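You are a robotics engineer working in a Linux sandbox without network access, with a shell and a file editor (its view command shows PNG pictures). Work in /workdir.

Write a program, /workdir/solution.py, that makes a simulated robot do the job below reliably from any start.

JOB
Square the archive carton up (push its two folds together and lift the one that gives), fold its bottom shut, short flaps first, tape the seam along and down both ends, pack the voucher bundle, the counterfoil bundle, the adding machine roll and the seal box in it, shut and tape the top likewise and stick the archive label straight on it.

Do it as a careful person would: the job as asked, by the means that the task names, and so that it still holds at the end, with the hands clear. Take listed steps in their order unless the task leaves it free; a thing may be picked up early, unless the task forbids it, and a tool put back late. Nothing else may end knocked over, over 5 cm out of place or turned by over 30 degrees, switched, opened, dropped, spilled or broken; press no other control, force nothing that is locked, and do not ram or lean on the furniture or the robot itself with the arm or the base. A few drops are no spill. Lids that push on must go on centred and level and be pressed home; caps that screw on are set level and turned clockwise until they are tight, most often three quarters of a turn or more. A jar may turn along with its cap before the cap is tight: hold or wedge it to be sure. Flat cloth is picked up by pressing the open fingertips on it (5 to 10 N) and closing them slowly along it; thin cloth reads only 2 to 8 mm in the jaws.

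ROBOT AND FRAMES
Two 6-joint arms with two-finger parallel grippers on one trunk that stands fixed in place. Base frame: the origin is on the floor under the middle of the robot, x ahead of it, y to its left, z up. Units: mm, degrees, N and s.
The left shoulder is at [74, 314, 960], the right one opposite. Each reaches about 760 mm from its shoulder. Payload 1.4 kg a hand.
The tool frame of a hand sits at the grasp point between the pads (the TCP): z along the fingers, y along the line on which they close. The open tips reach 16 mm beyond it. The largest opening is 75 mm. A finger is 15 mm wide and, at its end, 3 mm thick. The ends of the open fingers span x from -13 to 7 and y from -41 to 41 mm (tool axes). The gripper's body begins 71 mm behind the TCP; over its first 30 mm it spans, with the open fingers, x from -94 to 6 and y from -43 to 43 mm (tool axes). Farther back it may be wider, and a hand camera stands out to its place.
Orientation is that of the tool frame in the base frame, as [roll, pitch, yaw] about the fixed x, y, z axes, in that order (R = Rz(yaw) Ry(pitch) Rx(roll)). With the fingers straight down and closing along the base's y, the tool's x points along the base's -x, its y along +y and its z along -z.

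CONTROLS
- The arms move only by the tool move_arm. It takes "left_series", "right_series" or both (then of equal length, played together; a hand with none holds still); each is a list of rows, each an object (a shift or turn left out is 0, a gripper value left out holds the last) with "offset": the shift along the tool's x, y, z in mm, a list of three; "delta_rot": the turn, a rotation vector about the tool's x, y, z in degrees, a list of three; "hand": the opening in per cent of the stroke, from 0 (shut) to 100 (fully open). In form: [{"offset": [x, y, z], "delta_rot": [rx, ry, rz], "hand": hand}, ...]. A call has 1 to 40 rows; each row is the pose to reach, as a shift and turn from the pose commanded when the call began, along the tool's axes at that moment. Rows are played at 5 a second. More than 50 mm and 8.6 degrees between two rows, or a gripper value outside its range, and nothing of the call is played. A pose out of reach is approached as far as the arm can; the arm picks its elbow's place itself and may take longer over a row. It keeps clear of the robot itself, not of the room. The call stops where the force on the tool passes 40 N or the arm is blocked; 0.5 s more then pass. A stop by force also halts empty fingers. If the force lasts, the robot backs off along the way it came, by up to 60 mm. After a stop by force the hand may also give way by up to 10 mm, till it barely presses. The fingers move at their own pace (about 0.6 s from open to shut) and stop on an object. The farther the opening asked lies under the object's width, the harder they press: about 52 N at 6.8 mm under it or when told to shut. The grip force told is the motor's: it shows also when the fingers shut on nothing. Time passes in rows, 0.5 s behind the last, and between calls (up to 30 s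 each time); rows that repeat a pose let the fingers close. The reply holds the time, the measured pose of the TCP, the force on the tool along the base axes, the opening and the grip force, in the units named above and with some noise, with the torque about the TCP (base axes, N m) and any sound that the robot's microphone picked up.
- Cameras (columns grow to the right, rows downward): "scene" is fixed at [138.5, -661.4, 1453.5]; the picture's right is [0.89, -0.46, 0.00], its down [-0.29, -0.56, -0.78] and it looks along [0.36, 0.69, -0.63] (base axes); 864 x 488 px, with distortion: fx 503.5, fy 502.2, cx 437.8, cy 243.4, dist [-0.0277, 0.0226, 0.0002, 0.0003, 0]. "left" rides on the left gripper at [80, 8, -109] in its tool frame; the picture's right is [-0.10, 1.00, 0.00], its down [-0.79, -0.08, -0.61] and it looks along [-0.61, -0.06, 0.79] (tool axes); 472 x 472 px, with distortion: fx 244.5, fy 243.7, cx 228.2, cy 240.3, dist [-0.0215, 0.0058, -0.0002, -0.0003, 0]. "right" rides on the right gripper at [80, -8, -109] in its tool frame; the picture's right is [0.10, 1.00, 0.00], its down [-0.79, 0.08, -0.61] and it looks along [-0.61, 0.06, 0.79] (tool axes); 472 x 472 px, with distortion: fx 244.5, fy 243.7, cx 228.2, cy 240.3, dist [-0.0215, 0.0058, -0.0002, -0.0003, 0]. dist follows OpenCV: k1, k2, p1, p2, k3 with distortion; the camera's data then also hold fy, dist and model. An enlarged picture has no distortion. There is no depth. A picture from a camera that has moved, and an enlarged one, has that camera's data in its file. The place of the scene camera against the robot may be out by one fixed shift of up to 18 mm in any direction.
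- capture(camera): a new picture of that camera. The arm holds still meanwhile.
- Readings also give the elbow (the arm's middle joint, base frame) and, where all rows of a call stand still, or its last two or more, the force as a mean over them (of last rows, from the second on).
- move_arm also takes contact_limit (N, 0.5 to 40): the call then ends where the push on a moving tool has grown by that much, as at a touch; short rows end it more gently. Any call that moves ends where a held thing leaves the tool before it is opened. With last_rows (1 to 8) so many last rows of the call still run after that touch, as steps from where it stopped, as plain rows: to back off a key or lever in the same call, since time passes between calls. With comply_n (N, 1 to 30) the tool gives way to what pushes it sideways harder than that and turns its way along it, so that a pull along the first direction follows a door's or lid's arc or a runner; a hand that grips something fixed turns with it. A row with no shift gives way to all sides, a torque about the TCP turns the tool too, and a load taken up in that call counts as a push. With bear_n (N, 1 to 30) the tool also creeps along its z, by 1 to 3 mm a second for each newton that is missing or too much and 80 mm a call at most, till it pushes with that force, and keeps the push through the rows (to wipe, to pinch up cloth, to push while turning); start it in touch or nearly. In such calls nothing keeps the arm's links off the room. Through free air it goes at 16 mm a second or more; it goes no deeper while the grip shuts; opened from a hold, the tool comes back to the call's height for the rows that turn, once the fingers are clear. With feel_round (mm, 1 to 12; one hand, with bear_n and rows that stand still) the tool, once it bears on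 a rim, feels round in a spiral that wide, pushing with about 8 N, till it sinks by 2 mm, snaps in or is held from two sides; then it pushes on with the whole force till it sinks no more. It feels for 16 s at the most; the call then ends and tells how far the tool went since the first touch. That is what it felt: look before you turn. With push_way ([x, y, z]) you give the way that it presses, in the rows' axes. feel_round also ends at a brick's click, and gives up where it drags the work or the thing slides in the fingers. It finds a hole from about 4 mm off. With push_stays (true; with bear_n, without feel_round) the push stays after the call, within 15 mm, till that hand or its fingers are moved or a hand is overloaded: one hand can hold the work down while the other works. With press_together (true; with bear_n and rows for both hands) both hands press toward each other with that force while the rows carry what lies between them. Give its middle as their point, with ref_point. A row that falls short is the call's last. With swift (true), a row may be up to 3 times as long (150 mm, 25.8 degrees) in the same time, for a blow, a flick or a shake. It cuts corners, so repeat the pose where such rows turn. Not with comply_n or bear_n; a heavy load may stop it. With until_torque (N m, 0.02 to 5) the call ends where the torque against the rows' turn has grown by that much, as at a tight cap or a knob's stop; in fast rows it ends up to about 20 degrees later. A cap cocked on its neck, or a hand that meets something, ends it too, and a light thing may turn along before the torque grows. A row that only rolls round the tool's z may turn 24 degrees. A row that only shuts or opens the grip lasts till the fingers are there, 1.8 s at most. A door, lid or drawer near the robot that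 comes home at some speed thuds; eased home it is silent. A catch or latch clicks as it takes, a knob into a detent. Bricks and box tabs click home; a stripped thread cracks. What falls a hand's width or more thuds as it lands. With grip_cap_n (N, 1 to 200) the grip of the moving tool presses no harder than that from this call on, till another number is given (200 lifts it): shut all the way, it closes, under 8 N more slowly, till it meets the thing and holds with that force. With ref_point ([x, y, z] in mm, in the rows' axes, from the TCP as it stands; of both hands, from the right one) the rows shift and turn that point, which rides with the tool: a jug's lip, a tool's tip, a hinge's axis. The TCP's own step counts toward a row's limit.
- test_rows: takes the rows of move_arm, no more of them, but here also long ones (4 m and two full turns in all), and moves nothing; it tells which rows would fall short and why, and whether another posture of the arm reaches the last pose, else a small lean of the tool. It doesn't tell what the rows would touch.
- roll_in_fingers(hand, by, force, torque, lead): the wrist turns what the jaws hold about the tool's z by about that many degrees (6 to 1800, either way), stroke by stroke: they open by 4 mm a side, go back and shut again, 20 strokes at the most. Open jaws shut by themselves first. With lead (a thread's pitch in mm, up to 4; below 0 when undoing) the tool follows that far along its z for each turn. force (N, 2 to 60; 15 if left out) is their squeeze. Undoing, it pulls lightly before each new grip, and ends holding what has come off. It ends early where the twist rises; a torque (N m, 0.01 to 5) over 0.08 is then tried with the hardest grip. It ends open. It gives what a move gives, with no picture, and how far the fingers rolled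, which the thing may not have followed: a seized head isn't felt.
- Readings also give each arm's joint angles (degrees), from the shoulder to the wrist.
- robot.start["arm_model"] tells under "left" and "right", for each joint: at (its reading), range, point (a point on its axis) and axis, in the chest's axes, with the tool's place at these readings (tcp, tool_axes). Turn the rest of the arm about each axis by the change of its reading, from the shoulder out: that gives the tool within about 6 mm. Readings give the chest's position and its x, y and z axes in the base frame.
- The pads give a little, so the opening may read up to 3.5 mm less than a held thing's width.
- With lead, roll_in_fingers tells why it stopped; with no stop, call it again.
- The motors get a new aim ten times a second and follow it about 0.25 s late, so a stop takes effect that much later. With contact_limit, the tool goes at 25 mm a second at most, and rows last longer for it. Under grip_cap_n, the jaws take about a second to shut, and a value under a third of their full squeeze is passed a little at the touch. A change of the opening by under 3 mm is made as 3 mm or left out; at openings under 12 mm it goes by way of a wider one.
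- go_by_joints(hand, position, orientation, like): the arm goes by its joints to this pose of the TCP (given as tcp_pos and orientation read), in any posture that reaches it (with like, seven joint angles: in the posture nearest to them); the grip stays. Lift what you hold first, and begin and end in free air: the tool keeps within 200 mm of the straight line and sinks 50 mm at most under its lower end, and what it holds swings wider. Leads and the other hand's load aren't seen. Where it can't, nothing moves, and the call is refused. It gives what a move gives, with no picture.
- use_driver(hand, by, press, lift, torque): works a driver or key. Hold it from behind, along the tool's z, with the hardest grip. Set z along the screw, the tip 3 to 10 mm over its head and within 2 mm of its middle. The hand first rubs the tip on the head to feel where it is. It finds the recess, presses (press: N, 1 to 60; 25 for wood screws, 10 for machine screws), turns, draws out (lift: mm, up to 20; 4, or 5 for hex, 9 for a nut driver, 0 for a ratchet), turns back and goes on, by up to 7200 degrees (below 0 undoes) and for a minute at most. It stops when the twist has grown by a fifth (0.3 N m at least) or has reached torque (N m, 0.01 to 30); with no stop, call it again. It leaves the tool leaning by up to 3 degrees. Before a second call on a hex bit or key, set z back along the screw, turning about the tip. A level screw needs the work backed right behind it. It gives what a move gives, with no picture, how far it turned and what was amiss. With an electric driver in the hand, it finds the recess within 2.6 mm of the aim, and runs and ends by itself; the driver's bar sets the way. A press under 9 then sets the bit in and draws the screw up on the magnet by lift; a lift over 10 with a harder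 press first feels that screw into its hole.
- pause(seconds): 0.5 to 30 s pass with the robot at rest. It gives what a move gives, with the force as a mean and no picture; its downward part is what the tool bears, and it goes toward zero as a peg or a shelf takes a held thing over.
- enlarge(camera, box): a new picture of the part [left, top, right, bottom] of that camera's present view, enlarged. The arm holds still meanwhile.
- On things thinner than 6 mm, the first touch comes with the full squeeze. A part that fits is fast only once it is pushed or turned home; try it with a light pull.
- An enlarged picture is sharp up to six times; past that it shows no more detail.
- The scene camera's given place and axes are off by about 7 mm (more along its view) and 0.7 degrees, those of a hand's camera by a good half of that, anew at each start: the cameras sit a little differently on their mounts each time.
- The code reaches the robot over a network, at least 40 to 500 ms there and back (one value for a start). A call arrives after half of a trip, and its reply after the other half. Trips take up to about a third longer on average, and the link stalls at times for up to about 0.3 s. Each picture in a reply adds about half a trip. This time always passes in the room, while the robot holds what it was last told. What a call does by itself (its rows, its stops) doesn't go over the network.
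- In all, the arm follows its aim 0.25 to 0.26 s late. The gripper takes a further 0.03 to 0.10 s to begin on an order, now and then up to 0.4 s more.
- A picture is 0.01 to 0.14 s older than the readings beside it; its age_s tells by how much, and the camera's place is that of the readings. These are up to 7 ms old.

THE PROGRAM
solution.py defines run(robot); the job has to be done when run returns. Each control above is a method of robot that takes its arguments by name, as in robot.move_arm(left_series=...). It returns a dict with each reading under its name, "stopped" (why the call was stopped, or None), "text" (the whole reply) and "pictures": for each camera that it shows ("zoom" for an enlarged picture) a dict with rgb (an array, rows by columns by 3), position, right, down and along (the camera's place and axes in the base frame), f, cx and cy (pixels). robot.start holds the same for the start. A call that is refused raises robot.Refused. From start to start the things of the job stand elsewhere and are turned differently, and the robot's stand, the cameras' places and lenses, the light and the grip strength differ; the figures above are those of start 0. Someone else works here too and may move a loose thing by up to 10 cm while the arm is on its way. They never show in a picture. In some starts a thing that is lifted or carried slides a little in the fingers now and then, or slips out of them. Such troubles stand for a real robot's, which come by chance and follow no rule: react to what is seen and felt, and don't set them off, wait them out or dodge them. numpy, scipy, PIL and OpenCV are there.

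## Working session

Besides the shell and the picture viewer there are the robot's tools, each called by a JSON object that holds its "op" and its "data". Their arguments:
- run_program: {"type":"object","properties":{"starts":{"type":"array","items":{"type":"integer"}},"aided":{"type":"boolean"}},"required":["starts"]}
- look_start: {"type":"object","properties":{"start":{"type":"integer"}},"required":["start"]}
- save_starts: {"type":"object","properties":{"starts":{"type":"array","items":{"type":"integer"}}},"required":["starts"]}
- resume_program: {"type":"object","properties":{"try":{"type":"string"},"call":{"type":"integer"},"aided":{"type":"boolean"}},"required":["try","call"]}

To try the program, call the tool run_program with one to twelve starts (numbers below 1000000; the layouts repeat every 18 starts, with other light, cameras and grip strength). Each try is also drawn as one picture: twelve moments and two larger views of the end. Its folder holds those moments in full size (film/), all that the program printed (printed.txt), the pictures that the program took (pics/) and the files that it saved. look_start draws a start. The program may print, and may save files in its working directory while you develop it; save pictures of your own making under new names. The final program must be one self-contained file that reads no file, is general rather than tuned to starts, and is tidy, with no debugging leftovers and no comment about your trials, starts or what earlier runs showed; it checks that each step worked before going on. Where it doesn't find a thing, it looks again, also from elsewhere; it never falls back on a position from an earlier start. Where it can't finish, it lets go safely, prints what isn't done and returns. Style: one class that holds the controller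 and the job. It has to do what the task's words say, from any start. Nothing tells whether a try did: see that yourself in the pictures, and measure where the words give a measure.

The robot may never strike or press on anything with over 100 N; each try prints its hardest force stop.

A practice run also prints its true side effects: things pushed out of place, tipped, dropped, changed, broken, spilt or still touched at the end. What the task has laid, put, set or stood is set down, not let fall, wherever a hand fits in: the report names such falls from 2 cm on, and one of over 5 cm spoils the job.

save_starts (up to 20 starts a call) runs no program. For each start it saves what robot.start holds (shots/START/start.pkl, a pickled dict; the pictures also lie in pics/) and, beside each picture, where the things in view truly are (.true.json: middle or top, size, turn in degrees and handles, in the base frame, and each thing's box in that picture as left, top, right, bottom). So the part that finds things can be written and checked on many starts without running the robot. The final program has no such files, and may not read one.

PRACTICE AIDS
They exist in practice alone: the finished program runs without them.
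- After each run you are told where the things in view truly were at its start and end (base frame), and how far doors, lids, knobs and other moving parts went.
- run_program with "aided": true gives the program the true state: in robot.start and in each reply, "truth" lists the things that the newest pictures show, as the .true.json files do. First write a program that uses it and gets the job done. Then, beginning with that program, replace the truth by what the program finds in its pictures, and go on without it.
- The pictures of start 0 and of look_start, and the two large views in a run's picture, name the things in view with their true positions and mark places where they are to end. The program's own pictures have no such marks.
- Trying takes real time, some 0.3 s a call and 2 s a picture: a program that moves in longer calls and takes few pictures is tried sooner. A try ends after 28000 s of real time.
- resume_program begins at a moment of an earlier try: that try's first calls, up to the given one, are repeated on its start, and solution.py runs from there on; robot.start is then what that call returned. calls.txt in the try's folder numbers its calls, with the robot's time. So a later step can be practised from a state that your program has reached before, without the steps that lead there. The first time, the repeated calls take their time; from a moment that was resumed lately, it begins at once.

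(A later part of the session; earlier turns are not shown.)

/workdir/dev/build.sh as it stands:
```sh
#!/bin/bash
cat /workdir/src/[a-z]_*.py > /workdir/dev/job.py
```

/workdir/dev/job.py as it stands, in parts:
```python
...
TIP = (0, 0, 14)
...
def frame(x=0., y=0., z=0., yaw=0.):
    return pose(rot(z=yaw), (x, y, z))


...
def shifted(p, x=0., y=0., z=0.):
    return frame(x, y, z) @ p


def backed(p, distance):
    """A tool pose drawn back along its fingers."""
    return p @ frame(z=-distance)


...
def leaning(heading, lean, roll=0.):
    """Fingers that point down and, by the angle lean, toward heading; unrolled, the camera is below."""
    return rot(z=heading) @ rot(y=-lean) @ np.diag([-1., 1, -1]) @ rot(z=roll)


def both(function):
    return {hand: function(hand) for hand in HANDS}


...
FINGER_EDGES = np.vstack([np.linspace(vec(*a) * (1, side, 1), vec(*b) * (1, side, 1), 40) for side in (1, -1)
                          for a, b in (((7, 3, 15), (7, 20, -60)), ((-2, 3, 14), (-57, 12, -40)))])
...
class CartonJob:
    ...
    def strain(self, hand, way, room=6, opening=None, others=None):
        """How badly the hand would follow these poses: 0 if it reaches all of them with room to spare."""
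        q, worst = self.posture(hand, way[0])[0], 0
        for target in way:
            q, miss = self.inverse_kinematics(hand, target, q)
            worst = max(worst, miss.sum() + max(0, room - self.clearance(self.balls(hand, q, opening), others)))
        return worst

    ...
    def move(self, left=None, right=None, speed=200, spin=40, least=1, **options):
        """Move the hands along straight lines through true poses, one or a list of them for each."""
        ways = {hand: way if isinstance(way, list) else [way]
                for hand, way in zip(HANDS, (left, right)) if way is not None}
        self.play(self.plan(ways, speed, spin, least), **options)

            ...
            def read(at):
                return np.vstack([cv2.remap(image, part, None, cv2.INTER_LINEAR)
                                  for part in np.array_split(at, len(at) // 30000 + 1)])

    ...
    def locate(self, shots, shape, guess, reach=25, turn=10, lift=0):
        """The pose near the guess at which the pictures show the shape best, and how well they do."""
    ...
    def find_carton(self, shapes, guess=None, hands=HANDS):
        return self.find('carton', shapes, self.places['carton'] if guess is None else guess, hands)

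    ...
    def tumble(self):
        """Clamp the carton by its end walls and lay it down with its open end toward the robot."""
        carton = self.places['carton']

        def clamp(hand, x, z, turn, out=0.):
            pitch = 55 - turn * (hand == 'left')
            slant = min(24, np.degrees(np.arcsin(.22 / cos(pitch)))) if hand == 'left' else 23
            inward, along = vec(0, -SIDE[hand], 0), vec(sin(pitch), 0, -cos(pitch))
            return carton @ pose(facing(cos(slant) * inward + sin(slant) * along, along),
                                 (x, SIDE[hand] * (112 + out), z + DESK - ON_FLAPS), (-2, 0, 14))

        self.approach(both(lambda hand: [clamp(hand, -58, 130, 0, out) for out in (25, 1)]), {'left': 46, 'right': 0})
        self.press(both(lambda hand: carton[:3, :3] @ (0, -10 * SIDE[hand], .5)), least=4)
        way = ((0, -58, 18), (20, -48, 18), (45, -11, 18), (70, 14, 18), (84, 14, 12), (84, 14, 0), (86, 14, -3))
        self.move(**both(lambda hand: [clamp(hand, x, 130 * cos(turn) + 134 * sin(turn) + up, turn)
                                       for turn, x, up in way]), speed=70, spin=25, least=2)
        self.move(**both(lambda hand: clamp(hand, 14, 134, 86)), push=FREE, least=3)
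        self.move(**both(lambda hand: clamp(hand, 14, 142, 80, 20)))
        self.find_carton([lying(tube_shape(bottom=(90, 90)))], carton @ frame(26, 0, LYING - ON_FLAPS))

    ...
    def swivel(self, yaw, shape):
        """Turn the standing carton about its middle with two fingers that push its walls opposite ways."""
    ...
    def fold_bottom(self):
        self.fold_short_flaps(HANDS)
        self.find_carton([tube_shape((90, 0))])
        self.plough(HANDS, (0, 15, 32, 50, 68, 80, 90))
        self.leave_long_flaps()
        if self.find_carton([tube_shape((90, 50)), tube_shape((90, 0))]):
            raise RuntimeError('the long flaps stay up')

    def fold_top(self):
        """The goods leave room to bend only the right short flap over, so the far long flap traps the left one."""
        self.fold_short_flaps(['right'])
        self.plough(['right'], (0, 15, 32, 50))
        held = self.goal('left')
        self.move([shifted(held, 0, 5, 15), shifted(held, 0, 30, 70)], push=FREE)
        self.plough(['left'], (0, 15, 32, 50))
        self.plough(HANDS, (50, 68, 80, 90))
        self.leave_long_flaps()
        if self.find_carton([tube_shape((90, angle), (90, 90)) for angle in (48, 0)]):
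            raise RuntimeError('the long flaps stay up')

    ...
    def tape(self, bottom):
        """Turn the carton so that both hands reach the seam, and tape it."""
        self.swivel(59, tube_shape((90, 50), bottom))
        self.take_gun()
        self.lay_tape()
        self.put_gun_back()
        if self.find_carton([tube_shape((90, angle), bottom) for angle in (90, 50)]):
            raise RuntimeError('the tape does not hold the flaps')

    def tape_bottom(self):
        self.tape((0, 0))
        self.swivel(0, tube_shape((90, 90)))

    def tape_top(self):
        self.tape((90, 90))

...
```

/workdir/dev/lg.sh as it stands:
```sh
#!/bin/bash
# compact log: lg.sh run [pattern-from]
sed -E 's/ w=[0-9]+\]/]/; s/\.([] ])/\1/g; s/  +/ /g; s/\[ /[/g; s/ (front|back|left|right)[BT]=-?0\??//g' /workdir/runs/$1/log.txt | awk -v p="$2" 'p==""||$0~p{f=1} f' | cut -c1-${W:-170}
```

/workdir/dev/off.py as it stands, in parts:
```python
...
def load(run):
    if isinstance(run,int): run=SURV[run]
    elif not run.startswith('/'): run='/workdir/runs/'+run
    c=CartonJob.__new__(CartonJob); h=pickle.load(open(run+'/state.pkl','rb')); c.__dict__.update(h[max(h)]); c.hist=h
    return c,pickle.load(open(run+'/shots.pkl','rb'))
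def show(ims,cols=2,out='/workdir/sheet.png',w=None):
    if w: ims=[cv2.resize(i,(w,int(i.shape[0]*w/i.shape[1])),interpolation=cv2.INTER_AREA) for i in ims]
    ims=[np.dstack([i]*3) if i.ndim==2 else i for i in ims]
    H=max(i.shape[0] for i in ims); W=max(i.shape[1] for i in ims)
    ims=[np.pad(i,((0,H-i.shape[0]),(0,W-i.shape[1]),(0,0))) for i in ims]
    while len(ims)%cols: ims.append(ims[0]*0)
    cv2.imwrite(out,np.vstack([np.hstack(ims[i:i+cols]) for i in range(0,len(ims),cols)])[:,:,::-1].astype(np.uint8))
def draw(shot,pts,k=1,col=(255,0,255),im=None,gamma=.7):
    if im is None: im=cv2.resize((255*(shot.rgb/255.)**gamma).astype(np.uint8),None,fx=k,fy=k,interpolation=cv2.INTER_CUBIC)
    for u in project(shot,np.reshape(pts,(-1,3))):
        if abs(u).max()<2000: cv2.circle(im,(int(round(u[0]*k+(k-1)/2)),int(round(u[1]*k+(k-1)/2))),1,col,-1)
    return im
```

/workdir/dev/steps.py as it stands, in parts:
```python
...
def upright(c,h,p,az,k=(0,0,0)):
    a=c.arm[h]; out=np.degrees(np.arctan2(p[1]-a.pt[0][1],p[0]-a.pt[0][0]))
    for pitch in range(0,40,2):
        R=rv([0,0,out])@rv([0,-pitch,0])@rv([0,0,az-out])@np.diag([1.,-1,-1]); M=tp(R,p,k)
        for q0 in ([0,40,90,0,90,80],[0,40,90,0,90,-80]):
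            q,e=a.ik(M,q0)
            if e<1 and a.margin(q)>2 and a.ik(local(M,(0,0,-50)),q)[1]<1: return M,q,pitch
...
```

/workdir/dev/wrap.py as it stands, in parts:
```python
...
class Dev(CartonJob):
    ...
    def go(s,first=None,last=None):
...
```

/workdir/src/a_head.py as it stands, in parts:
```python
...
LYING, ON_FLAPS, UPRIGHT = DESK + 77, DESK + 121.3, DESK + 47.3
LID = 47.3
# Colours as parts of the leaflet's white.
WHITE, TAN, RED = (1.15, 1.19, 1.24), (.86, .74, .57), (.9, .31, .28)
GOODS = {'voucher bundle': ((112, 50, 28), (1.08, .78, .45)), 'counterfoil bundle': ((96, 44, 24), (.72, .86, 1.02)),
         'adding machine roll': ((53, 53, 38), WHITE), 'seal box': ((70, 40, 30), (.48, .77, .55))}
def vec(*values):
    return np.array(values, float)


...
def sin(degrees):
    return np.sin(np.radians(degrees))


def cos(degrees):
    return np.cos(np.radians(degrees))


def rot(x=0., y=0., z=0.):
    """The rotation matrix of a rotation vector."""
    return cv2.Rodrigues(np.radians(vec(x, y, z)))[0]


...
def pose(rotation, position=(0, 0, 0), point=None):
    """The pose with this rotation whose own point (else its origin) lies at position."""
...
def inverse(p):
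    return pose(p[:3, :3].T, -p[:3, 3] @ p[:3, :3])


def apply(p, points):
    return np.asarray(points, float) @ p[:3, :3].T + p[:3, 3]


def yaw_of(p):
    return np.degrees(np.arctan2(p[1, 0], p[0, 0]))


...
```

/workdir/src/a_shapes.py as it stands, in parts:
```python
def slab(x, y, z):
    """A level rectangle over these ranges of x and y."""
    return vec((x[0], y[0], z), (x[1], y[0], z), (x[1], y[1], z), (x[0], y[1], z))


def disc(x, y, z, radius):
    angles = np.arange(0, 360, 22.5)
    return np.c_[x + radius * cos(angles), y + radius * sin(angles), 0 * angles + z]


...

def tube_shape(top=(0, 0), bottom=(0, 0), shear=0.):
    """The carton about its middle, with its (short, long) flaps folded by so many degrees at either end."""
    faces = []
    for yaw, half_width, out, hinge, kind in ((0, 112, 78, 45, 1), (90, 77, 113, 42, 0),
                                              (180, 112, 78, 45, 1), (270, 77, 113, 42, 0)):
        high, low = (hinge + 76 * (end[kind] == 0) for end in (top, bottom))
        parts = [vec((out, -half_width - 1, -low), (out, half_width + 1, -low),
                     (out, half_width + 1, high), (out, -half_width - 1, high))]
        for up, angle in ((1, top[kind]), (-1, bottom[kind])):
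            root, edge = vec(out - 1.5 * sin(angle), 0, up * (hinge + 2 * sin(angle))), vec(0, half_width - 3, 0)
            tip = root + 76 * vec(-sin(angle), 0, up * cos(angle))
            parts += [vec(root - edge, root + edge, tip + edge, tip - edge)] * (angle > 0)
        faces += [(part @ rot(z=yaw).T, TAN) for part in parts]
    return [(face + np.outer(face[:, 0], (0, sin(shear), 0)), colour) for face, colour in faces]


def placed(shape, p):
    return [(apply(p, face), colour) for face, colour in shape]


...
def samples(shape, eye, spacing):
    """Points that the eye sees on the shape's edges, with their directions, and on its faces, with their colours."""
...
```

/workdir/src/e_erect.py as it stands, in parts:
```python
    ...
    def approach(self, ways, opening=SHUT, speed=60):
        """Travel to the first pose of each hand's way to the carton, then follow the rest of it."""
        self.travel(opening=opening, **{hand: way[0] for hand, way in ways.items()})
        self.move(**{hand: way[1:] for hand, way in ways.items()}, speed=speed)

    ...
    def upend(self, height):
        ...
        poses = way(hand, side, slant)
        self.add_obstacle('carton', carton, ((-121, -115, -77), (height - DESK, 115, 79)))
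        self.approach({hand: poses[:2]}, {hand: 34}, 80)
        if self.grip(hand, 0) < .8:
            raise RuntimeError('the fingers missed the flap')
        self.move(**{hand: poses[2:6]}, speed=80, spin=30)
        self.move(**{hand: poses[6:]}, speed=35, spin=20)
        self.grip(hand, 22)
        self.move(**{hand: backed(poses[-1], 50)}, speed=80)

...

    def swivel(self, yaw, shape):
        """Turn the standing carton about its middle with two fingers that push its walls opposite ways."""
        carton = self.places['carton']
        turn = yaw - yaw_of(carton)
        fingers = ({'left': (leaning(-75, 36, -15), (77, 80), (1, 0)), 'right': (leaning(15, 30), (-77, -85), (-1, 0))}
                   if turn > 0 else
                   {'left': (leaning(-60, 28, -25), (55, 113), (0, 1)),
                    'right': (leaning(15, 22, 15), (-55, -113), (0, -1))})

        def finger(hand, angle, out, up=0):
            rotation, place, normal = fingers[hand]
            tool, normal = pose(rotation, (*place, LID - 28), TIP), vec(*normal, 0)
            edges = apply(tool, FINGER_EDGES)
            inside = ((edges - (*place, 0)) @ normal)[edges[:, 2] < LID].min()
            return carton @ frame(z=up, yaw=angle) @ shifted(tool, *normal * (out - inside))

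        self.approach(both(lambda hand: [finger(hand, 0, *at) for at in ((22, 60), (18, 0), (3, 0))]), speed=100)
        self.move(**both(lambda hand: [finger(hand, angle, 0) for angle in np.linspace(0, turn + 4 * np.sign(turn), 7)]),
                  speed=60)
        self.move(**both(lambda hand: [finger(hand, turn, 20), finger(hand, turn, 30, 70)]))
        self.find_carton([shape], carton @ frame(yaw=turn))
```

View /workdir/sheet.png

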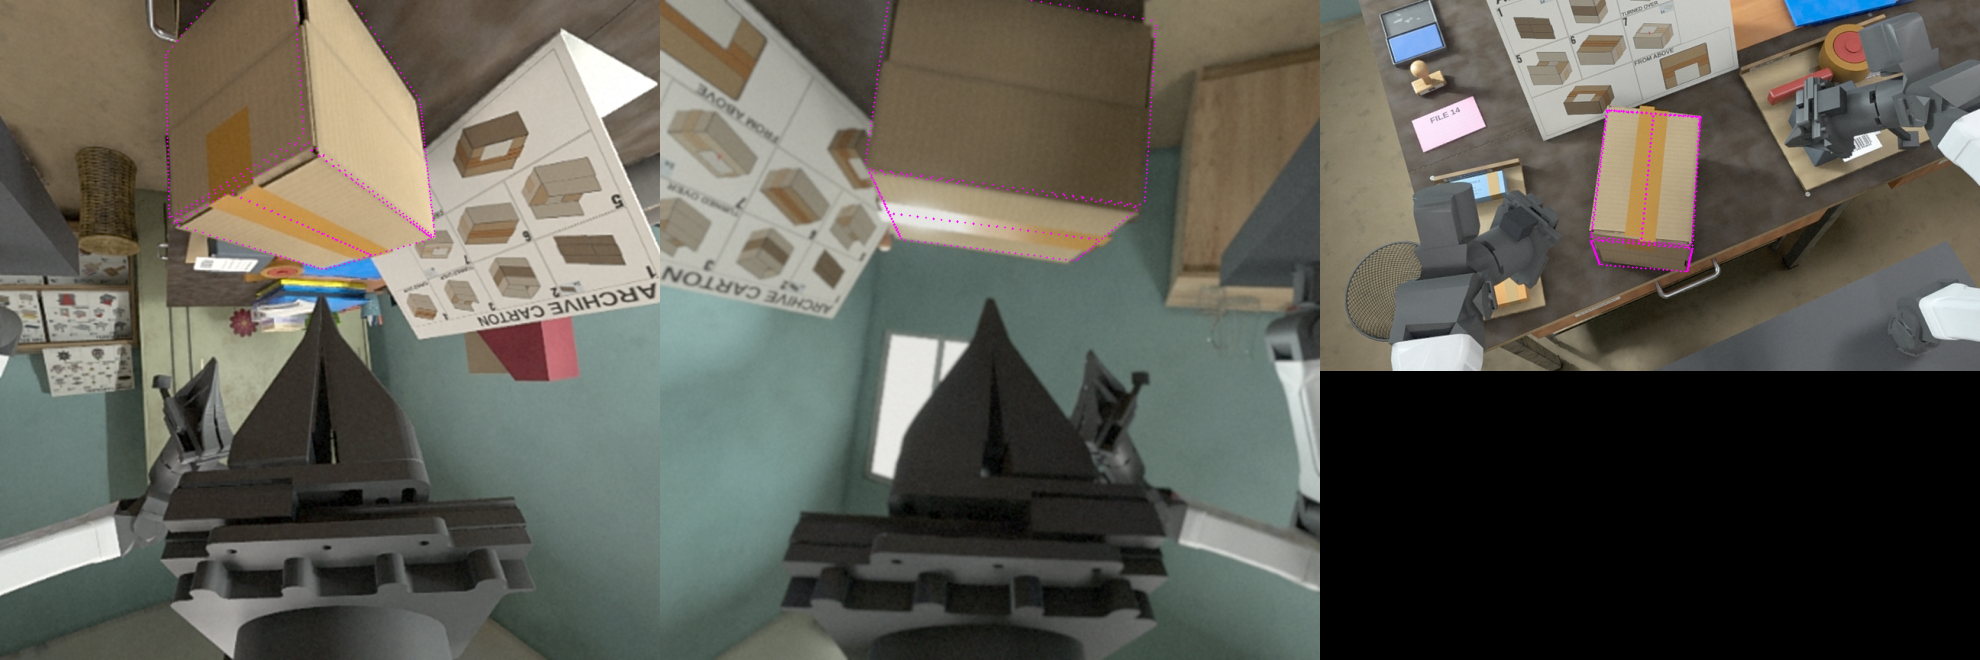

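```bash
cd /workdir; python - <<'E'
s=open('src/a_shapes.py').read()
old=s[s.index('def tube_shape'):s.index('def placed')]
new='''def tube_shape(top=OPEN, bottom=OPEN, shear=0.):
    """The carton about its middle, with its (short, long) flaps folded by so many degrees at either end."""
    faces = []
    for yaw, half_width, out, hinge, kind in ((0, 113, 78, 45, 1), (90, 78, 113, 42, 0),
                                              (180, 113, 78, 45, 1), (270, 78, 113, 42, 0)):
        high, low = (LID if end == TAPED else hinge + 76 * (end[kind] == 0) for end in (top, bottom))
        parts = [(upright(out, half_width, -low, high), TAN)]
        for up, end in ((1, top), (-1, bottom)):
            angle, edge = end[kind], vec(0, half_width - 4, 0)
            root = vec(out - 1.5 * sin(angle), 0, up * (hinge + 2 * sin(angle)))
            tip = root + 76 * vec(-sin(angle), 0, up * cos(angle))
            if end != TAPED:
                parts += [(vec(root - edge, root + edge, tip + edge, tip - edge), TAN)] * (angle > 0)
            elif kind:
                parts += [(slab((24, out), (-113, 113), up * LID), TAN)]
            else:
                parts += [(slab((0, out), (-24, 24), up * LID), TAPE), (upright(out, 24, -up * 10, up * LID), TAPE)]
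        faces += [(part @ rot(z=yaw).T, colour) for part, colour in parts]
    return [(face + np.outer(face[:, 0], (0, sin(shear), 0)), colour) for face, colour in faces]


'''
s=s.replace(old,new)
s=s.replace('''def disc(x''','''def upright(x, half_width, low, high):
    """An upright rectangle that faces along x."""
    return vec((x, -half_width, low), (x, half_width, low), (x, half_width, high), (x, -half_width, high))


def disc(x''')
open('src/a_shapes.py','w').write(s)
s=open('src/a_head.py').read()
s=s.replace("LID = 47.3\n","LID = 47.3\n# An end of the carton: how far its (short, long) flaps are folded.\nOPEN, FOLDED, TAPED = (0, 0), (90, 50), (90, 90)\n")
s=s.replace("WHITE, TAN, RED = (1.15, 1.19, 1.24), (.86, .74, .57), (.9, .31, .28)","WHITE, TAN, TAPE, RED = (1.15, 1.19, 1.24), (.86, .74, .57), (.86, .6, .26), (.9, .31, .28)")
open('src/a_head.py','w').write(s.rstrip('\n')+'\n')
E
sed -i 's/bottom=(90, 90)/bottom=TAPED/; s/tube_shape((90, 50))/tube_shape(FOLDED)/; s/tube_shape((90, 50), bottom)/tube_shape(FOLDED, bottom)/; s/tube_shape((90, 90))/tube_shape(TAPED)/; s/self.tape((0, 0))/self.tape(OPEN)/; s/self.tape((90, 90))/self.tape(TAPED)/; s/tube_shape((90, angle), (90, 90)) for angle in (48, 0)/tube_shape(top, TAPED) for top in (FOLDED, (90, 0))/; s/tube_shape((90, angle), bottom) for angle in (90, 50)/tube_shape(top, bottom) for top in (TAPED, FOLDED)/' src/[efg]_*.py
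bash dev/build.sh; cat > /tmp/v1.py <<'E'
import sys; sys.path.insert(0,'/workdir/dev')
from off import *
c,shots=load('079_start16')
for S,g in ((shots[-3:],c.places['carton']),(shots[6:9],c.places['carton']),(shots[3:6],c.hist[105]['places']['carton']),(shots[0:3],c.hist[105]['places']['carton'])):
    print([round(c.locate(S,tube_shape(t),g,24,12)[1],2) for t in (TAPED,FOLDED,(90,0),OPEN)])
S=shots[-3:]
p=c.locate(S,tube_shape(TAPED),c.places['carton'],24,12)[0]; print(p[:3,3],yaw_of(p))
ims=[]
for s in S:
    e,sp=samples(tube_shape(TAPED),apply(inverse(p),s.pose[:3,3]),8)
    k=2 if s.camera!='scene' else 1
    ims.append(draw(s,apply(p,e[:,:3]),k))
show(ims,3,w=660)
E
python /tmp/v1.py
```

```text
[np.float64(0.53), np.float64(0.42), np.float64(0.4), np.float64(0.36)]
[np.float64(0.33), np.float64(0.5), np.float64(0.4), np.float64(0.39)]
[np.float64(0.32), np.float64(0.48), np.float64(0.4), np.float64(0.39)]
[np.float64(0.34), np.float64(0.42), np.float64(0.51), np.float64(0.43)]
[433.1 -25.2 871.3] 61.41845354389935
```

```bash
cd /workdir; cat > solution.py <<'F'
import sys
sys.path.insert(0,'/workdir/dev')
from wrap import *
def run(robot):
    c=Dev(robot,('079_start16',171))
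    c.find_carton([tube_shape(TAPED)])
    c.swivel(0,tube_shape(TAPED))
    c.go('tumble')
F
cat runs/079_start16/calls.txt | tail -3
```

```text
169 333.6 s capture
170 334.1 s capture
171 334.6 s enlarge
```

{"op": "resume_program", "data": {"try": "079_start16", "call": 171, "aided": true}}

```text
start 16: the program ran to its end; ended at 410 s after 30 calls; force stops 0; side effects: none; picture: runs/080_start16/film.png
truly, at the start (base frame, mm): archive carton middle [480.0, -10.0, 752.0], turned -90.0 degrees; voucher bundle middle [394.0, 282.0, 776.0], turned -99.0 degrees; archive carton inside top [440.0, -10.0, 828.0], turned -90.0 degrees; counterfoil bundle middle [590.0, 251.0, 774.0], turned -99.0 degrees; adding machine roll middle [499.0, 310.0, 781.0], turned -99.0 degrees; seal box middle [485.0, 223.0, 777.0], turned -99.0 degrees; archive label middle [413.0, -400.0, 837.0], turned -90.0 degrees; label feeder middle [439.0, -400.0, 799.0], turned -90.0 degrees; tape board middle [495.0, -470.0, 764.0], turned -90.0 degrees; red tape gun middle [559.0, -472.0, 791.0], turned -90.0 degrees; archive carton right bottom flap middle [400.0, -195.0, 754.0], turned to -0.0 degrees (shut 90.0, open 0.0); archive carton back bottom flap middle [396.0, -160.0, 761.0], turned to 0.0 degrees (shut 90.0, open 0.0); goods board middle [495.0, 266.0, 764.0], turned -99.0 degrees; archive carton back wall middle [480.0, -160.0, 761.0], turned to 178.0 degrees (shut 90.0, open 0.0)
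truly, at the end (base frame, mm): archive carton middle [491.0, -92.0, 797.0], turned -106.0 degrees; voucher bundle middle [394.0, 282.0, 776.0], turned -99.0 degrees; archive carton inside top [417.0, -71.0, 758.0], turned -106.0 degrees; counterfoil bundle middle [590.0, 251.0, 774.0], turned -99.0 degrees; adding machine roll middle [499.0, 310.0, 781.0], turned -99.0 degrees; seal box middle [485.0, 223.0, 777.0], turned -99.0 degrees; archive label middle [413.0, -400.0, 837.0], turned -90.0 degrees; archive carton right top flap middle [386.0, -182.0, 877.0], turned to -0.0 degrees (shut 90.0, open 0.0); archive carton front top flap middle [491.0, -92.0, 881.0], turned to 0.5 degrees (shut 90.0, open 0.0); archive carton back top flap middle [342.0, -57.0, 881.0], turned to 1.1 degrees (shut 90.0, open 0.0); archive carton right wall middle [386.0, -182.0, 797.0], turned to 87.5 degrees (shut 90.0, open 0.0); archive carton left top flap middle [446.0, 33.0, 877.0], turned to 0.0 degrees (shut 90.0, open 0.0); archive carton back wall middle [341.0, -56.0, 797.0], turned to 92.5 degrees (shut 90.0, open 0.0); goods board middle [495.0, 266.0, 764.0], turned -99.0 degrees; archive carton right bottom flap middle [395.0, -145.0, 756.0], turned to 90.0 degrees (shut 90.0, open 0.0); archive carton front bottom flap middle [454.0, -82.0, 752.0], turned to 90.3 degrees (shut 90.0, open 0.0)
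truly, parts that move: archive carton right bottom flap turns from 90 (shut) to 0 (open) degrees: -0 at the start, -0 to 160.8 on the way, 90 at the end; archive carton back bottom flap turns from 90 (shut) to 0 (open) degrees: 0 at the start, 0 to 90.3 on the way, 90.3 at the end; archive carton back wall turns from 90 (shut) to 0 (open) degrees: 178 at the start, 90.4 to 178 on the way, 92.5 at the end; archive carton right wall turns from 90 (shut) to 0 (open) degrees: 89.5 at the start, 87.4 to 89.6 on the way, 87.5 at the end; archive carton right top flap turns from 90 (shut) to 0 (open) degrees: -0 at the start, -0 to -0 on the way, -0 at the end; archive carton left bottom flap turns from 90 (shut) to 0 (open) degrees: -0 at the start, -0 to 163.1 on the way, 90.9 at the end; archive carton left wall turns from 90 (shut) to 0 (open) degrees: 89.5 at the start, 87.4 to 89.6 on the way, 87.5 at the end; archive carton left top flap turns from 90 (shut) to 0 (open) degrees: -0 at the start, -0 to -0 on the way, 0 at the end
FAIL in stand_box RuntimeError('stopped in row 11 (right hand): the held thing left the tool; the commanded pose is now the measured one')
```

```bash
cd /workdir; W=190 bash dev/lg.sh 080_start16 | grep -v '^ ' | head -70
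```

```text
[175 t=336] score 0.54 0 from guess [4 0.8]
[175 t=336] FOUND carton 0 [434.7 -25.3 871.3] 61.7 err [-4 -0.4] -0.3 age 0
[175 t=336] carton [403.0, -92.0, 871.0] -28.0 90 175 backB=90 backT=1? backW=92 frontB=90 leftB=92 leftW=87 manila folder cover=0? rightB=91 rightW=87 white-clipped folder cover=0?
[177 t=346] swivel:1089 l p[345 83 904] lag[0 -2 -1] F[-2 1 -1] o0 r p[521 -137 905] lag[-5 -1 -1] F[4 0 1] o0
[177 t=346] carton [403.0, -92.0, 871.0] -28.0 90 177 backB=90 backT=1? backW=92 frontB=90 leftB=92 leftW=87 manila folder cover=0? rightB=91 rightW=87 white-clipped folder cover=0?
[178 t=350] swivel:1090 l p[494 95 905] lag[1 2 -2] F[-4 2 -1] o0 r p[375 -141 909] lag[-9 -2 -5] F[2 1 0] o0
[178 t=350] carton [319.0, -43.0, 871.0] -56.0 90 178 backB=90 backT=1 backW=92 frontB=90 leftB=92 leftW=87? manila folder cover=0? rightB=91 rightW=87 white-clipped folder cover=0?
[179 t=352] swivel:1092 l p[485 128 971] lag[2 3 2] F[-3 2 -2] o0 r p[380 -174 977] lag[-5 -3 -4] F[-1 0 -0] o0
[179 t=352] carton [319.0, -43.0, 871.0] -56.0 90 179 backB=90 backT=1 backW=92 frontB=90 leftB=92 leftW=87 manila folder cover=0? rightB=91 rightW=87 white-clipped folder cover=0?
[183 t=355] score 0.51 0 from guess [60.3 34.2]
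[183 t=355] FOUND carton 0 [378.8 -2.9 871.3] 34.2 err [-3.3 -2.4] 0.2 age 0
[183 t=355] carton [319.0, -43.0, 871.0] -56.0 90 183 backB=90 backT=1? backW=92 frontB=90 leftB=92 leftW=87 manila folder cover=0? rightB=91 rightW=87 white-clipped folder cover=0?
[183 t=355] MARK tumble
[185 t=366] tumble:1060 l p[257 70 881] lag[1 -2 1] F[-1 0 2] o46 r p[408 -144 886] lag[-9 3 -4] F[0 -0 -0] o0
[185 t=366] carton [323.0, -45.0, 872.0] -56.0 90 185 backB=90 backT=1? backW=92? frontB=90 leftB=92 leftW=87 manila folder cover=0? rightB=91 rightW=87 white-clipped folder cover=0?
[186 t=368] tumble:1061 l p[257 67 883] lag[-0 -0 -1] F[-5 9 -0] o47 r p[406 -141 887] lag[-6 0 -5] F[5 -6 -2] o0
[186 t=368] carton [324.0, -44.0, 872.0] -56.0 90 186 backB=90 backT=1? backW=92? frontB=90 leftB=92 leftW=87 manila folder cover=0? rightB=91 rightW=87 white-clipped folder cover=0?
[187 t=374] tumble:1063 l p[314 107 892] lag[6 2 -1] F[-6 10 0] o46 r p[467 -98 907] lag[-9 -2 -15] F[7 -7 -0] o0
[187 t=374] carton [388.0, 2.0, 917.0] -54.0 173 187 backB=90 backT=1? backW=92? frontB=90 leftB=91 leftW=87 manila folder cover=0? rightB=90 rightW=87 white-clipped folder cover=0?
[188 t=376] tumble:1065 l p[316 109 889] lag[4 1 -4] F[-1 0 1] o46 r p[467 -105 887] lag[-9 5 -1] F[2 -1 -0] o0
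[188 t=376] carton [391.0, -1.0, 907.0] -56.0 179 188 backB=90 backT=1? backW=92 frontB=90 leftB=91 leftW=87 manila folder cover=0? rightB=90 rightW=87 white-clipped folder cover=0?
[189 t=377] tumble:1066 l p[309 125 894] lag[-0 1 -0] F[1 -1 1] o46 r p[470 -116 894] lag[-0 -1 0] F[2 -1 -2] o0
[189 t=377] carton [389.0, 0.0, 905.0] -56.0 180 189 backB=90 backT=1? backW=92 frontB=90 leftB=90 leftW=87 manila folder cover=0? rightB=90 rightW=87 white-clipped folder cover=0?
[193 t=382] score 0.47 0 from guess [21.5 0.4]
[193 t=382] FOUND carton 0 [383.6 -1.9 827 ] 33.8 err [57.6 40.6] -0.2 age 0
[193 t=382] carton [389.0, 0.0, 905.0] -56.0 180 193 backB=90 backT=1 backW=92? frontB=90 leftB=90 leftW=87 manila folder cover=0? rightB=90 rightW=87 white-clipped folder cover=0?
[193 t=382] MARK stand_box
[195 t=394] upend:1037 r p[318 -95 908] lag[0 1 -1] F[1 -1 1] o34
[195 t=394] carton [389.0, 0.0, 905.0] -56.0 180 195 backB=90 backT=1 backW=92 frontB=90 leftB=90? leftW=87 manila folder cover=0? rightB=90 rightW=87 white-clipped folder cover=0?
[197 t=399] upend:1040 r p[450 -71 963] lag[4 1 3] F[-2 -0 -1] o3
[197 t=399] carton [492.0, -30.0, 864.0] -90.0 112 197 backB=90 backT=1 backW=92 frontB=90 leftB=90? leftW=87? manila folder cover=0? rightB=90 rightW=87 white-clipped folder cover=0?
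[198 t=403] upend:1041 r p[512 -70 903] lag[3 0 -2] F[-3 -1 -0] o3
[198 t=403] carton [521.0, -28.0, 798.0] -90.0 90 198 backB=90 backT=1 backW=92 frontB=90 frontT=5 leftB=90? leftW=87? manila folder cover=0? rightB=90 rightW=87 white-clipped folder cover=0
[200 t=406] upend:1043 r p[511 -105 932] lag[1 -0 4] F[1 -0 -0] o22
[200 t=406] carton [521.0, -28.0, 797.0] -90.0 90 200 backB=90 backT=1 backW=92 frontB=90 frontT=1 leftB=90? leftW=87? manila folder cover=0? rightB=90 rightW=87 white-clipped folder cover=0
[201 t=409] move_arm STOP ['stopped in row 11 (right hand): the held thing left the tool; the commanded pose is now the measured one']
[201 t=409] FAIL Traceback (most recent call last):
RuntimeError: stopped in row 11 (right hand): the held thing left the tool; the commanded pose is now the measured one

[201 t=409] MARK END
```

View /workdir/runs/080_start16/film.png

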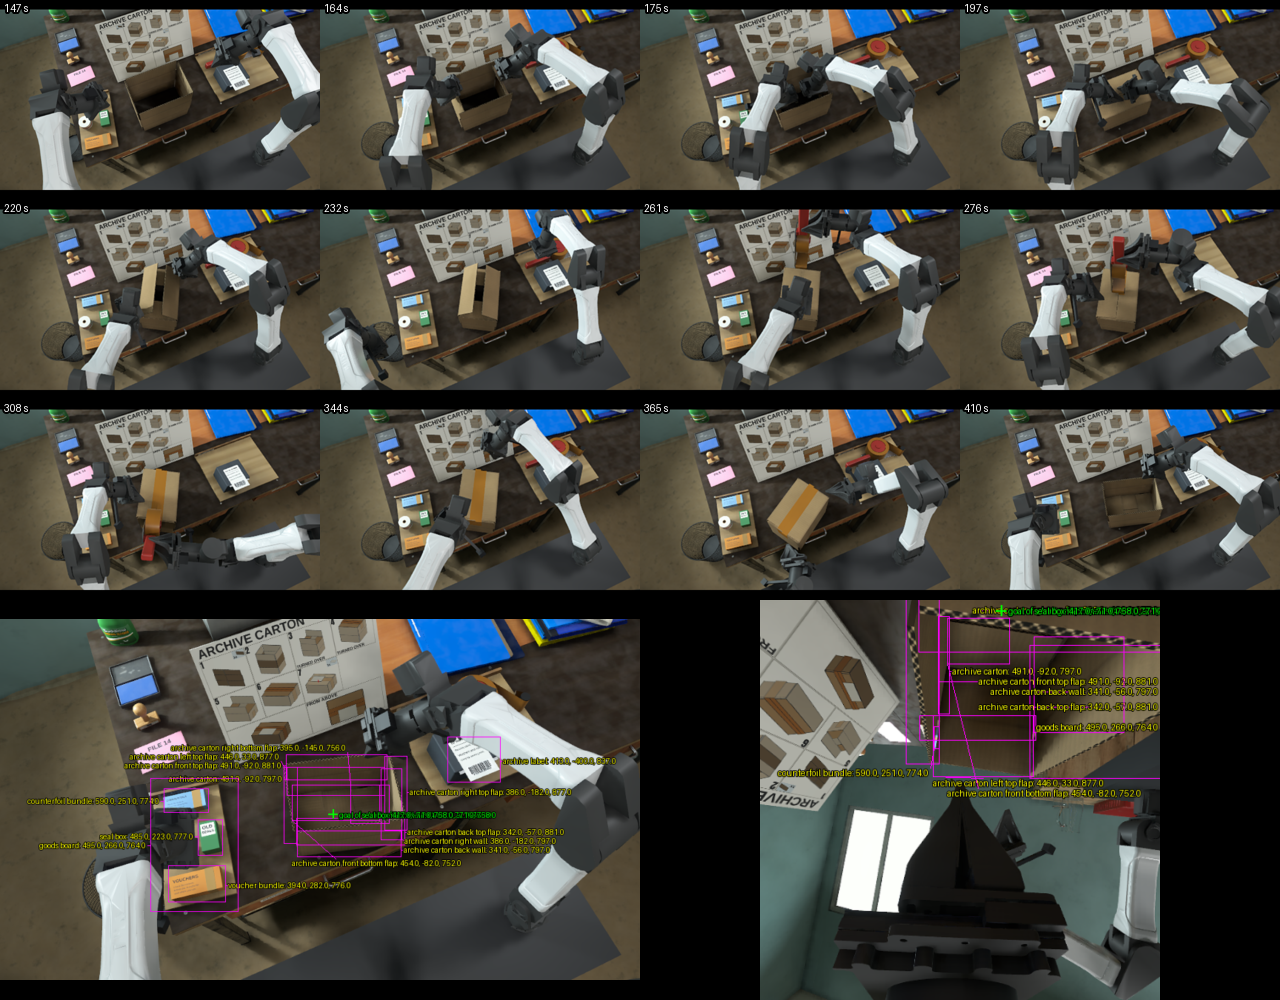

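```bash
cd /workdir; cat > /tmp/v2.py <<'E'
import sys; sys.path.insert(0,'/workdir/dev')
from off import *
c,shots=load('079_start16')
del c.obstacles['carton']
for cx,cy in ((435,-25),(470,-60),(410,20)):
  carton=frame(cx,cy,ON_FLAPS,60)
  for hand,place,normal,opts in (('right',(77,-80),(1,0),[(h,l,r) for h in (45,60,75,90) for l in (20,30) for r in (-15,15,40)]),('left',(-77,85),(-1,0),[(h,l,r) for h in (-75,-60,-45,-30) for l in (20,30) for r in (-30,0,30)])):
    out=[]
    for o in opts:
        def finger(angle,out,up=0):
            tool, n = pose(leaning(*o), (*place, LID - 28), TIP), vec(*normal, 0)
            edges = apply(tool, FINGER_EDGES)
            inside = ((edges - (*place, 0)) @ n)[edges[:, 2] < LID].min()
            return carton @ frame(z=up, yaw=angle) @ shifted(tool, *n * (out - inside)),inside
        way=[finger(a,0)[0] for a in (0,-20,-40,-64)]
        out.append(f'{o}:{c.strain(hand,way,10,0):.0f}/{finger(0,0)[1]:.0f}')
    print(hand,' '.join(out).replace(', ',','))
E
python /tmp/v2.py
```

```text
right (45,20,-15):15/-20 (45,20,15):20/-18 (45,20,40):23/-15 (45,30,-15):13/-26 (45,30,15):18/-23 (45,30,40):21/-19 (60,20,-15):18/-17 (60,20,15):23/-17 (60,20,40):27/-15 (60,30,-15):18/-22 (60,30,15):24/-21 (60,30,40):27/-18 (75,20,-15):20/-13 (75,20,15):26/-15 (75,20,40):30/-14 (75,30,-15):23/-16 (75,30,15):29/-17 (75,30,40):33/-15 (90,20,-15):27/-12 (90,20,15):28/-11 (90,20,40):33/-12 (90,30,-15):31/-12 (90,30,15):33/-12 (90,30,40):38/-12
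left (-75,20,-30):0/-20 (-75,20,0):0/-10 (-75,20,30):0/-9 (-75,30,-30):0/-18 (-75,30,0):0/-8 (-75,30,30):0/-8 (-60,20,-30):0/-20 (-60,20,0):0/-13 (-60,20,30):0/-5 (-60,30,-30):0/-17 (-60,30,0):0/-10 (-60,30,30):0/-4 (-45,20,-30):0/-19 (-45,20,0):0/-15 (-45,20,30):0/-6 (-45,30,-30):0/-15 (-45,30,0):0/-11 (-45,30,30):0/-3 (-30,20,-30):2/-17 (-30,20,0):0/-16 (-30,20,30):0/-10 (-30,30,-30):5/-12 (-30,30,0):0/-11 (-30,30,30):0/-5
right (45,20,-15):19/-20 (45,20,15):24/-18 (45,20,40):27/-15 (45,30,-15):18/-26 (45,30,15):23/-23 (45,30,40):25/-19 (60,20,-15):22/-17 (60,20,15):27/-17 (60,20,40):31/-15 (60,30,-15):23/-22 (60,30,15):28/-21 (60,30,40):32/-18 (75,20,-15):24/-13 (75,20,15):30/-15 (75,20,40):34/-14 (75,30,-15):28/-16 (75,30,15):33/-17 (75,30,40):38/-15 (90,20,-15):32/-12 (90,20,15):32/-11 (90,20,40):36/-12 (90,30,-15):36/-12 (90,30,15):38/-12 (90,30,40):42/-12
left (-75,20,-30):0/-20 (-75,20,0):0/-10 (-75,20,30):0/-9 (-75,30,-30):0/-18 (-75,30,0):0/-8 (-75,30,30):0/-8 (-60,20,-30):0/-20 (-60,20,0):0/-13 (-60,20,30):0/-5 (-60,30,-30):0/-17 (-60,30,0):0/-10 (-60,30,30):0/-4 (-45,20,-30):0/-19 (-45,20,0):0/-15 (-45,20,30):0/-6 (-45,30,-30):0/-15 (-45,30,0):0/-11 (-45,30,30):0/-3 (-30,20,-30):0/-17 (-30,20,0):0/-16 (-30,20,30):2/-10 (-30,30,-30):3/-12 (-30,30,0):0/-11 (-30,30,30):1/-5
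right (45,20,-15):16/-20 (45,20,15):21/-18 (45,20,40):23/-15 (45,30,-15):13/-26 (45,30,15):17/-23 (45,30,40):20/-19 (60,20,-15):18/-17 (60,20,15):24/-17 (60,20,40):27/-15 (60,30,-15):18/-22 (60,30,15):23/-21 (60,30,40):26/-18 (75,20,-15):20/-13 (75,20,15):26/-15 (75,20,40):30/-14 (75,30,-15):23/-16 (75,30,15):28/-17 (75,30,40):32/-15 (90,20,-15):25/-12 (90,20,15):28/-11 (90,20,40):33/-12 (90,30,-15):28/-12 (90,30,15):33/-12 (90,30,40):37/-12
left (-75,20,-30):0/-20 (-75,20,0):0/-10 (-75,20,30):0/-9 (-75,30,-30):0/-18 (-75,30,0):0/-8 (-75,30,30):0/-8 (-60,20,-30):0/-20 (-60,20,0):0/-13 (-60,20,30):0/-5 (-60,30,-30):0/-17 (-60,30,0):0/-10 (-60,30,30):0/-4 (-45,20,-30):0/-19 (-45,20,0):0/-15 (-45,20,30):0/-6 (-45,30,-30):0/-15 (-45,30,0):0/-11 (-45,30,30):0/-3 (-30,20,-30):1/-17 (-30,20,0):0/-16 (-30,20,30):0/-10 (-30,30,-30):5/-12 (-30,30,0):0/-11 (-30,30,30):0/-5
```

```bash
cd /workdir; sed -i "s/\[(h,l,r) for h in (45,60,75,90) for l in (20,30) for r in (-15,15,40)\]/[(h,l,r) for h in (-15,0,15,30) for l in (18,24,30) for r in (-15,0)]/; s/for h in (-75,-60,-45,-30) for l in (20,30) for r in (-30,0,30)/for h in (-60,) for l in (26,) for r in (20,)/" /tmp/v2.py; python /tmp/v2.py
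```

```text
right (-15,18,-15):11/-16 (-15,18,0):12/-19 (-15,24,-15):5/-19 (-15,24,0):7/-22 (-15,30,-15):0/-24 (-15,30,0):1/-26 (0,18,-15):12/-19 (0,18,0):13/-16 (0,24,-15):6/-22 (0,24,0):8/-20 (0,30,-15):1/-27 (0,30,0):2/-24 (15,18,-15):13/-20 (15,18,0):15/-19 (15,24,-15):8/-24 (15,24,0):10/-22 (15,30,-15):4/-29 (15,30,0):6/-26 (30,18,-15):14/-20 (30,18,0):17/-19 (30,24,-15):11/-24 (30,24,0):14/-23 (30,30,-15):9/-28 (30,30,0):11/-26
left (-60,26,20):0/-5
right (-15,18,-15):14/-16 (-15,18,0):16/-19 (-15,24,-15):8/-19 (-15,24,0):10/-22 (-15,30,-15):3/-24 (-15,30,0):4/-26 (0,18,-15):15/-19 (0,18,0):16/-16 (0,24,-15):10/-22 (0,24,0):11/-20 (0,30,-15):5/-27 (0,30,0):6/-24 (15,18,-15):16/-20 (15,18,0):18/-19 (15,24,-15):12/-24 (15,24,0):14/-22 (15,30,-15):8/-29 (15,30,0):10/-26 (30,18,-15):18/-20 (30,18,0):20/-19 (30,24,-15):15/-24 (30,24,0):18/-23 (30,30,-15):13/-28 (30,30,0):15/-26
left (-60,26,20):0/-5
right (-15,18,-15):12/-16 (-15,18,0):14/-19 (-15,24,-15):6/-19 (-15,24,0):8/-22 (-15,30,-15):1/-24 (-15,30,0):2/-26 (0,18,-15):13/-19 (0,18,0):14/-16 (0,24,-15):7/-22 (0,24,0):8/-20 (0,30,-15):2/-27 (0,30,0):3/-24 (15,18,-15):14/-20 (15,18,0):15/-19 (15,24,-15):9/-24 (15,24,0):11/-22 (15,30,-15):5/-29 (15,30,0):6/-26 (30,18,-15):15/-20 (30,18,0):17/-19 (30,24,-15):12/-24 (30,24,0):14/-23 (30,30,-15):8/-28 (30,30,0):10/-26
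left (-60,26,20):0/-5
```

```bash
cd /workdir; python - <<'E'
s=open('src/e_erect.py').read()
old=s[s.index('    def swivel'):]
new='''    def swivel(self, yaw, shape):
        """Turn the standing carton about its middle with two fingers that push its long walls opposite ways."""
        def finger(hand, angle, out, up=0):
            rotation, side, y = fingers[hand]
            tool = pose(rotation, (78 * side, y, LID - 26), TIP)
            edges = apply(tool, FINGER_EDGES)
            inside = (side * edges[edges[:, 2] < LID, 0]).min() - 78
            return carton @ frame(z=up, yaw=angle) @ shifted(tool, side * (out - inside))

        for _ in range(3):
            carton = self.places['carton']
            turn = yaw - yaw_of(carton)
            if abs(turn) < 6:
                return
            fingers = ({'left': (leaning(-75, 36, -15), 1, 80), 'right': (leaning(15, 30), -1, -85)} if turn > 0 else
                       {'left': (leaning(-60, 26, 20), -1, 78), 'right': (leaning(-5, 31, -5), 1, -78)})
            self.approach(both(lambda hand: [finger(hand, 0, *at) for at in ((22, 60), (18, 0), (3, 0))]), speed=100)
            angles = np.linspace(0, turn + 2 * np.sign(turn), 7)
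            self.move(**both(lambda hand: [finger(hand, angle, 0) for angle in angles]), speed=60)
            self.move(**both(lambda hand: [finger(hand, turn, 20), finger(hand, turn, 30, 70)]))
            self.find_carton([shape], carton @ frame(yaw=turn))
        raise RuntimeError('the carton does not turn')
'''
s=s.replace(old,new)
s=s.replace("self.move(**{hand: backed(poses[-1], 50)}, speed=80)","self.move(**{hand: [backed(poses[-1], 40), shifted(backed(poses[-1], 50), z=45)]}, speed=80)")
open('src/e_erect.py','w').write(s)
E
bash dev/build.sh
```

```text
(no output)
```

{"op": "resume_program", "data": {"try": "079_start16", "call": 171, "aided": true}}

```text
start 16: the program crashed; ended at 343 s after 5 calls; force stops 0; side effects: none; picture: runs/081_start16/film.png
truly, at the start (base frame, mm): archive carton middle [480.0, -10.0, 752.0], turned -90.0 degrees; voucher bundle middle [394.0, 282.0, 776.0], turned -99.0 degrees; archive carton inside top [440.0, -10.0, 828.0], turned -90.0 degrees; counterfoil bundle middle [590.0, 251.0, 774.0], turned -99.0 degrees; adding machine roll middle [499.0, 310.0, 781.0], turned -99.0 degrees; seal box middle [485.0, 223.0, 777.0], turned -99.0 degrees; archive label middle [413.0, -400.0, 837.0], turned -90.0 degrees; label feeder middle [439.0, -400.0, 799.0], turned -90.0 degrees; tape board middle [495.0, -470.0, 764.0], turned -90.0 degrees; red tape gun middle [559.0, -472.0, 791.0], turned -90.0 degrees; archive carton right bottom flap middle [400.0, -195.0, 754.0], turned to -0.0 degrees (shut 90.0, open 0.0); archive carton back bottom flap middle [396.0, -160.0, 761.0], turned to 0.0 degrees (shut 90.0, open 0.0); goods board middle [495.0, 266.0, 764.0], turned -99.0 degrees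; archive carton back wall middle [480.0, -160.0, 761.0], turned to 178.0 degrees (shut 90.0, open 0.0)
truly, at the end (base frame, mm): archive carton middle [403.0, -92.0, 871.0], turned -28.0 degrees; voucher bundle middle [394.0, 282.0, 776.0], turned -99.0 degrees; archive carton inside top [440.0, -25.0, 911.0], turned -28.0 degrees; counterfoil bundle middle [590.0, 251.0, 774.0], turned -99.0 degrees; adding machine roll middle [499.0, 310.0, 781.0], turned -99.0 degrees; seal box middle [485.0, 223.0, 777.0], turned -99.0 degrees; archive label middle [413.0, -400.0, 837.0], turned -90.0 degrees; archive carton left bottom flap middle [377.0, 7.0, 912.0], turned to 92.4 degrees (shut 90.0, open 0.0); archive carton front bottom flap middle [421.0, -59.0, 917.0], turned to 90.3 degrees (shut 90.0, open 0.0); archive carton right bottom flap middle [508.0, -60.0, 913.0], turned to 91.0 degrees (shut 90.0, open 0.0); archive carton left wall middle [344.0, 27.0, 871.0], turned to 87.5 degrees (shut 90.0, open 0.0); archive carton back bottom flap middle [464.0, 6.0, 917.0], turned to 90.3 degrees (shut 90.0, open 0.0); archive carton right wall middle [541.0, -80.0, 871.0], turned to 87.5 degrees (shut 90.0, open 0.0); archive carton back wall middle [482.0, 40.0, 871.0], turned to 92.5 degrees (shut 90.0, open 0.0); archive carton left top flap middle [344.0, 27.0, 792.0], turned to -0.0 degrees (shut 90.0, open 0.0); archive carton front top flap middle [403.0, -92.0, 788.0], turned to 0.1 degrees (shut 90.0, open 0.0)
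truly, parts that move: archive carton right bottom flap turns from 90 (shut) to 0 (open) degrees: -0 at the start, -0 to 91 on the way, 91 at the end; archive carton back bottom flap turns from 90 (shut) to 0 (open) degrees: 0 at the start, 0 to 90.3 on the way, 90.3 at the end; archive carton back wall turns from 90 (shut) to 0 (open) degrees: 178 at the start, 92.5 to 178 on the way, 92.5 at the end; archive carton left bottom flap turns from 90 (shut) to 0 (open) degrees: 92.4 at the start, 92.4 to 92.4 on the way, 92.4 at the end; archive carton left wall turns from 90 (shut) to 0 (open) degrees: 87.5 at the start, 87.5 to 87.5 on the way, 87.5 at the end; archive carton front bottom flap turns from 90 (shut) to 0 (open) degrees: 90.3 at the start, 90.3 to 90.3 on the way, 90.3 at the end; archive carton left top flap turns from 90 (shut) to 0 (open) degrees: -0 at the start, -0 to -0 on the way, -0 at the end; archive carton front top flap turns from 90 (shut) to 0 (open) degrees: 0.1 at the start, 0.1 to 0.1 on the way, 0.1 at the end
Traceback (most recent call last):
  File "solution.py", line 7, in run
    c.swivel(0,tube_shape(TAPED))
    ~~~~~~~~^^^^^^^^^^^^^^^^^^^^^
  File "/workdir/dev/job.py", line 1089, in swivel
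    self.approach(both(lambda hand: [finger(hand, 0, *at) for at in ((22, 60), (18, 0), (3, 0))]), speed=100)
    ~~~~~~~~~~~~~^^^^^^^^^^^^^^^^^^^^^^^^^^^^^^^^^^^^^^^^^^^^^^^^^^^^^^^^^^^^^^^^^^^^^^^^^^^^^^^^^^^^^^^^^^^^
  File "/workdir/dev/job.py", line 947, in approach
    self.travel(opening=opening, **{hand: way[0] for hand, way in ways.items()})
    ~~~~~~~~~~~^^^^^^^^^^^^^^^^^^^^^^^^^^^^^^^^^^^^^^^^^^^^^^^^^^^^^^^^^^^^^^^^^
  File "/workdir/dev/job.py", line 605, in travel
    self.play(rows, opening=opening, push=FREE)
    ~~~~~~~~~^^^^^^^^^^^^^^^^^^^^^^^^^^^^^^^^^^
  File "/workdir/dev/job.py", line 536, in play
    raise RuntimeError(stopped)
RuntimeError: stopped in row 14 (left hand): the arm was blocked (arm near the other arm); the commanded pose is now the measured one
```

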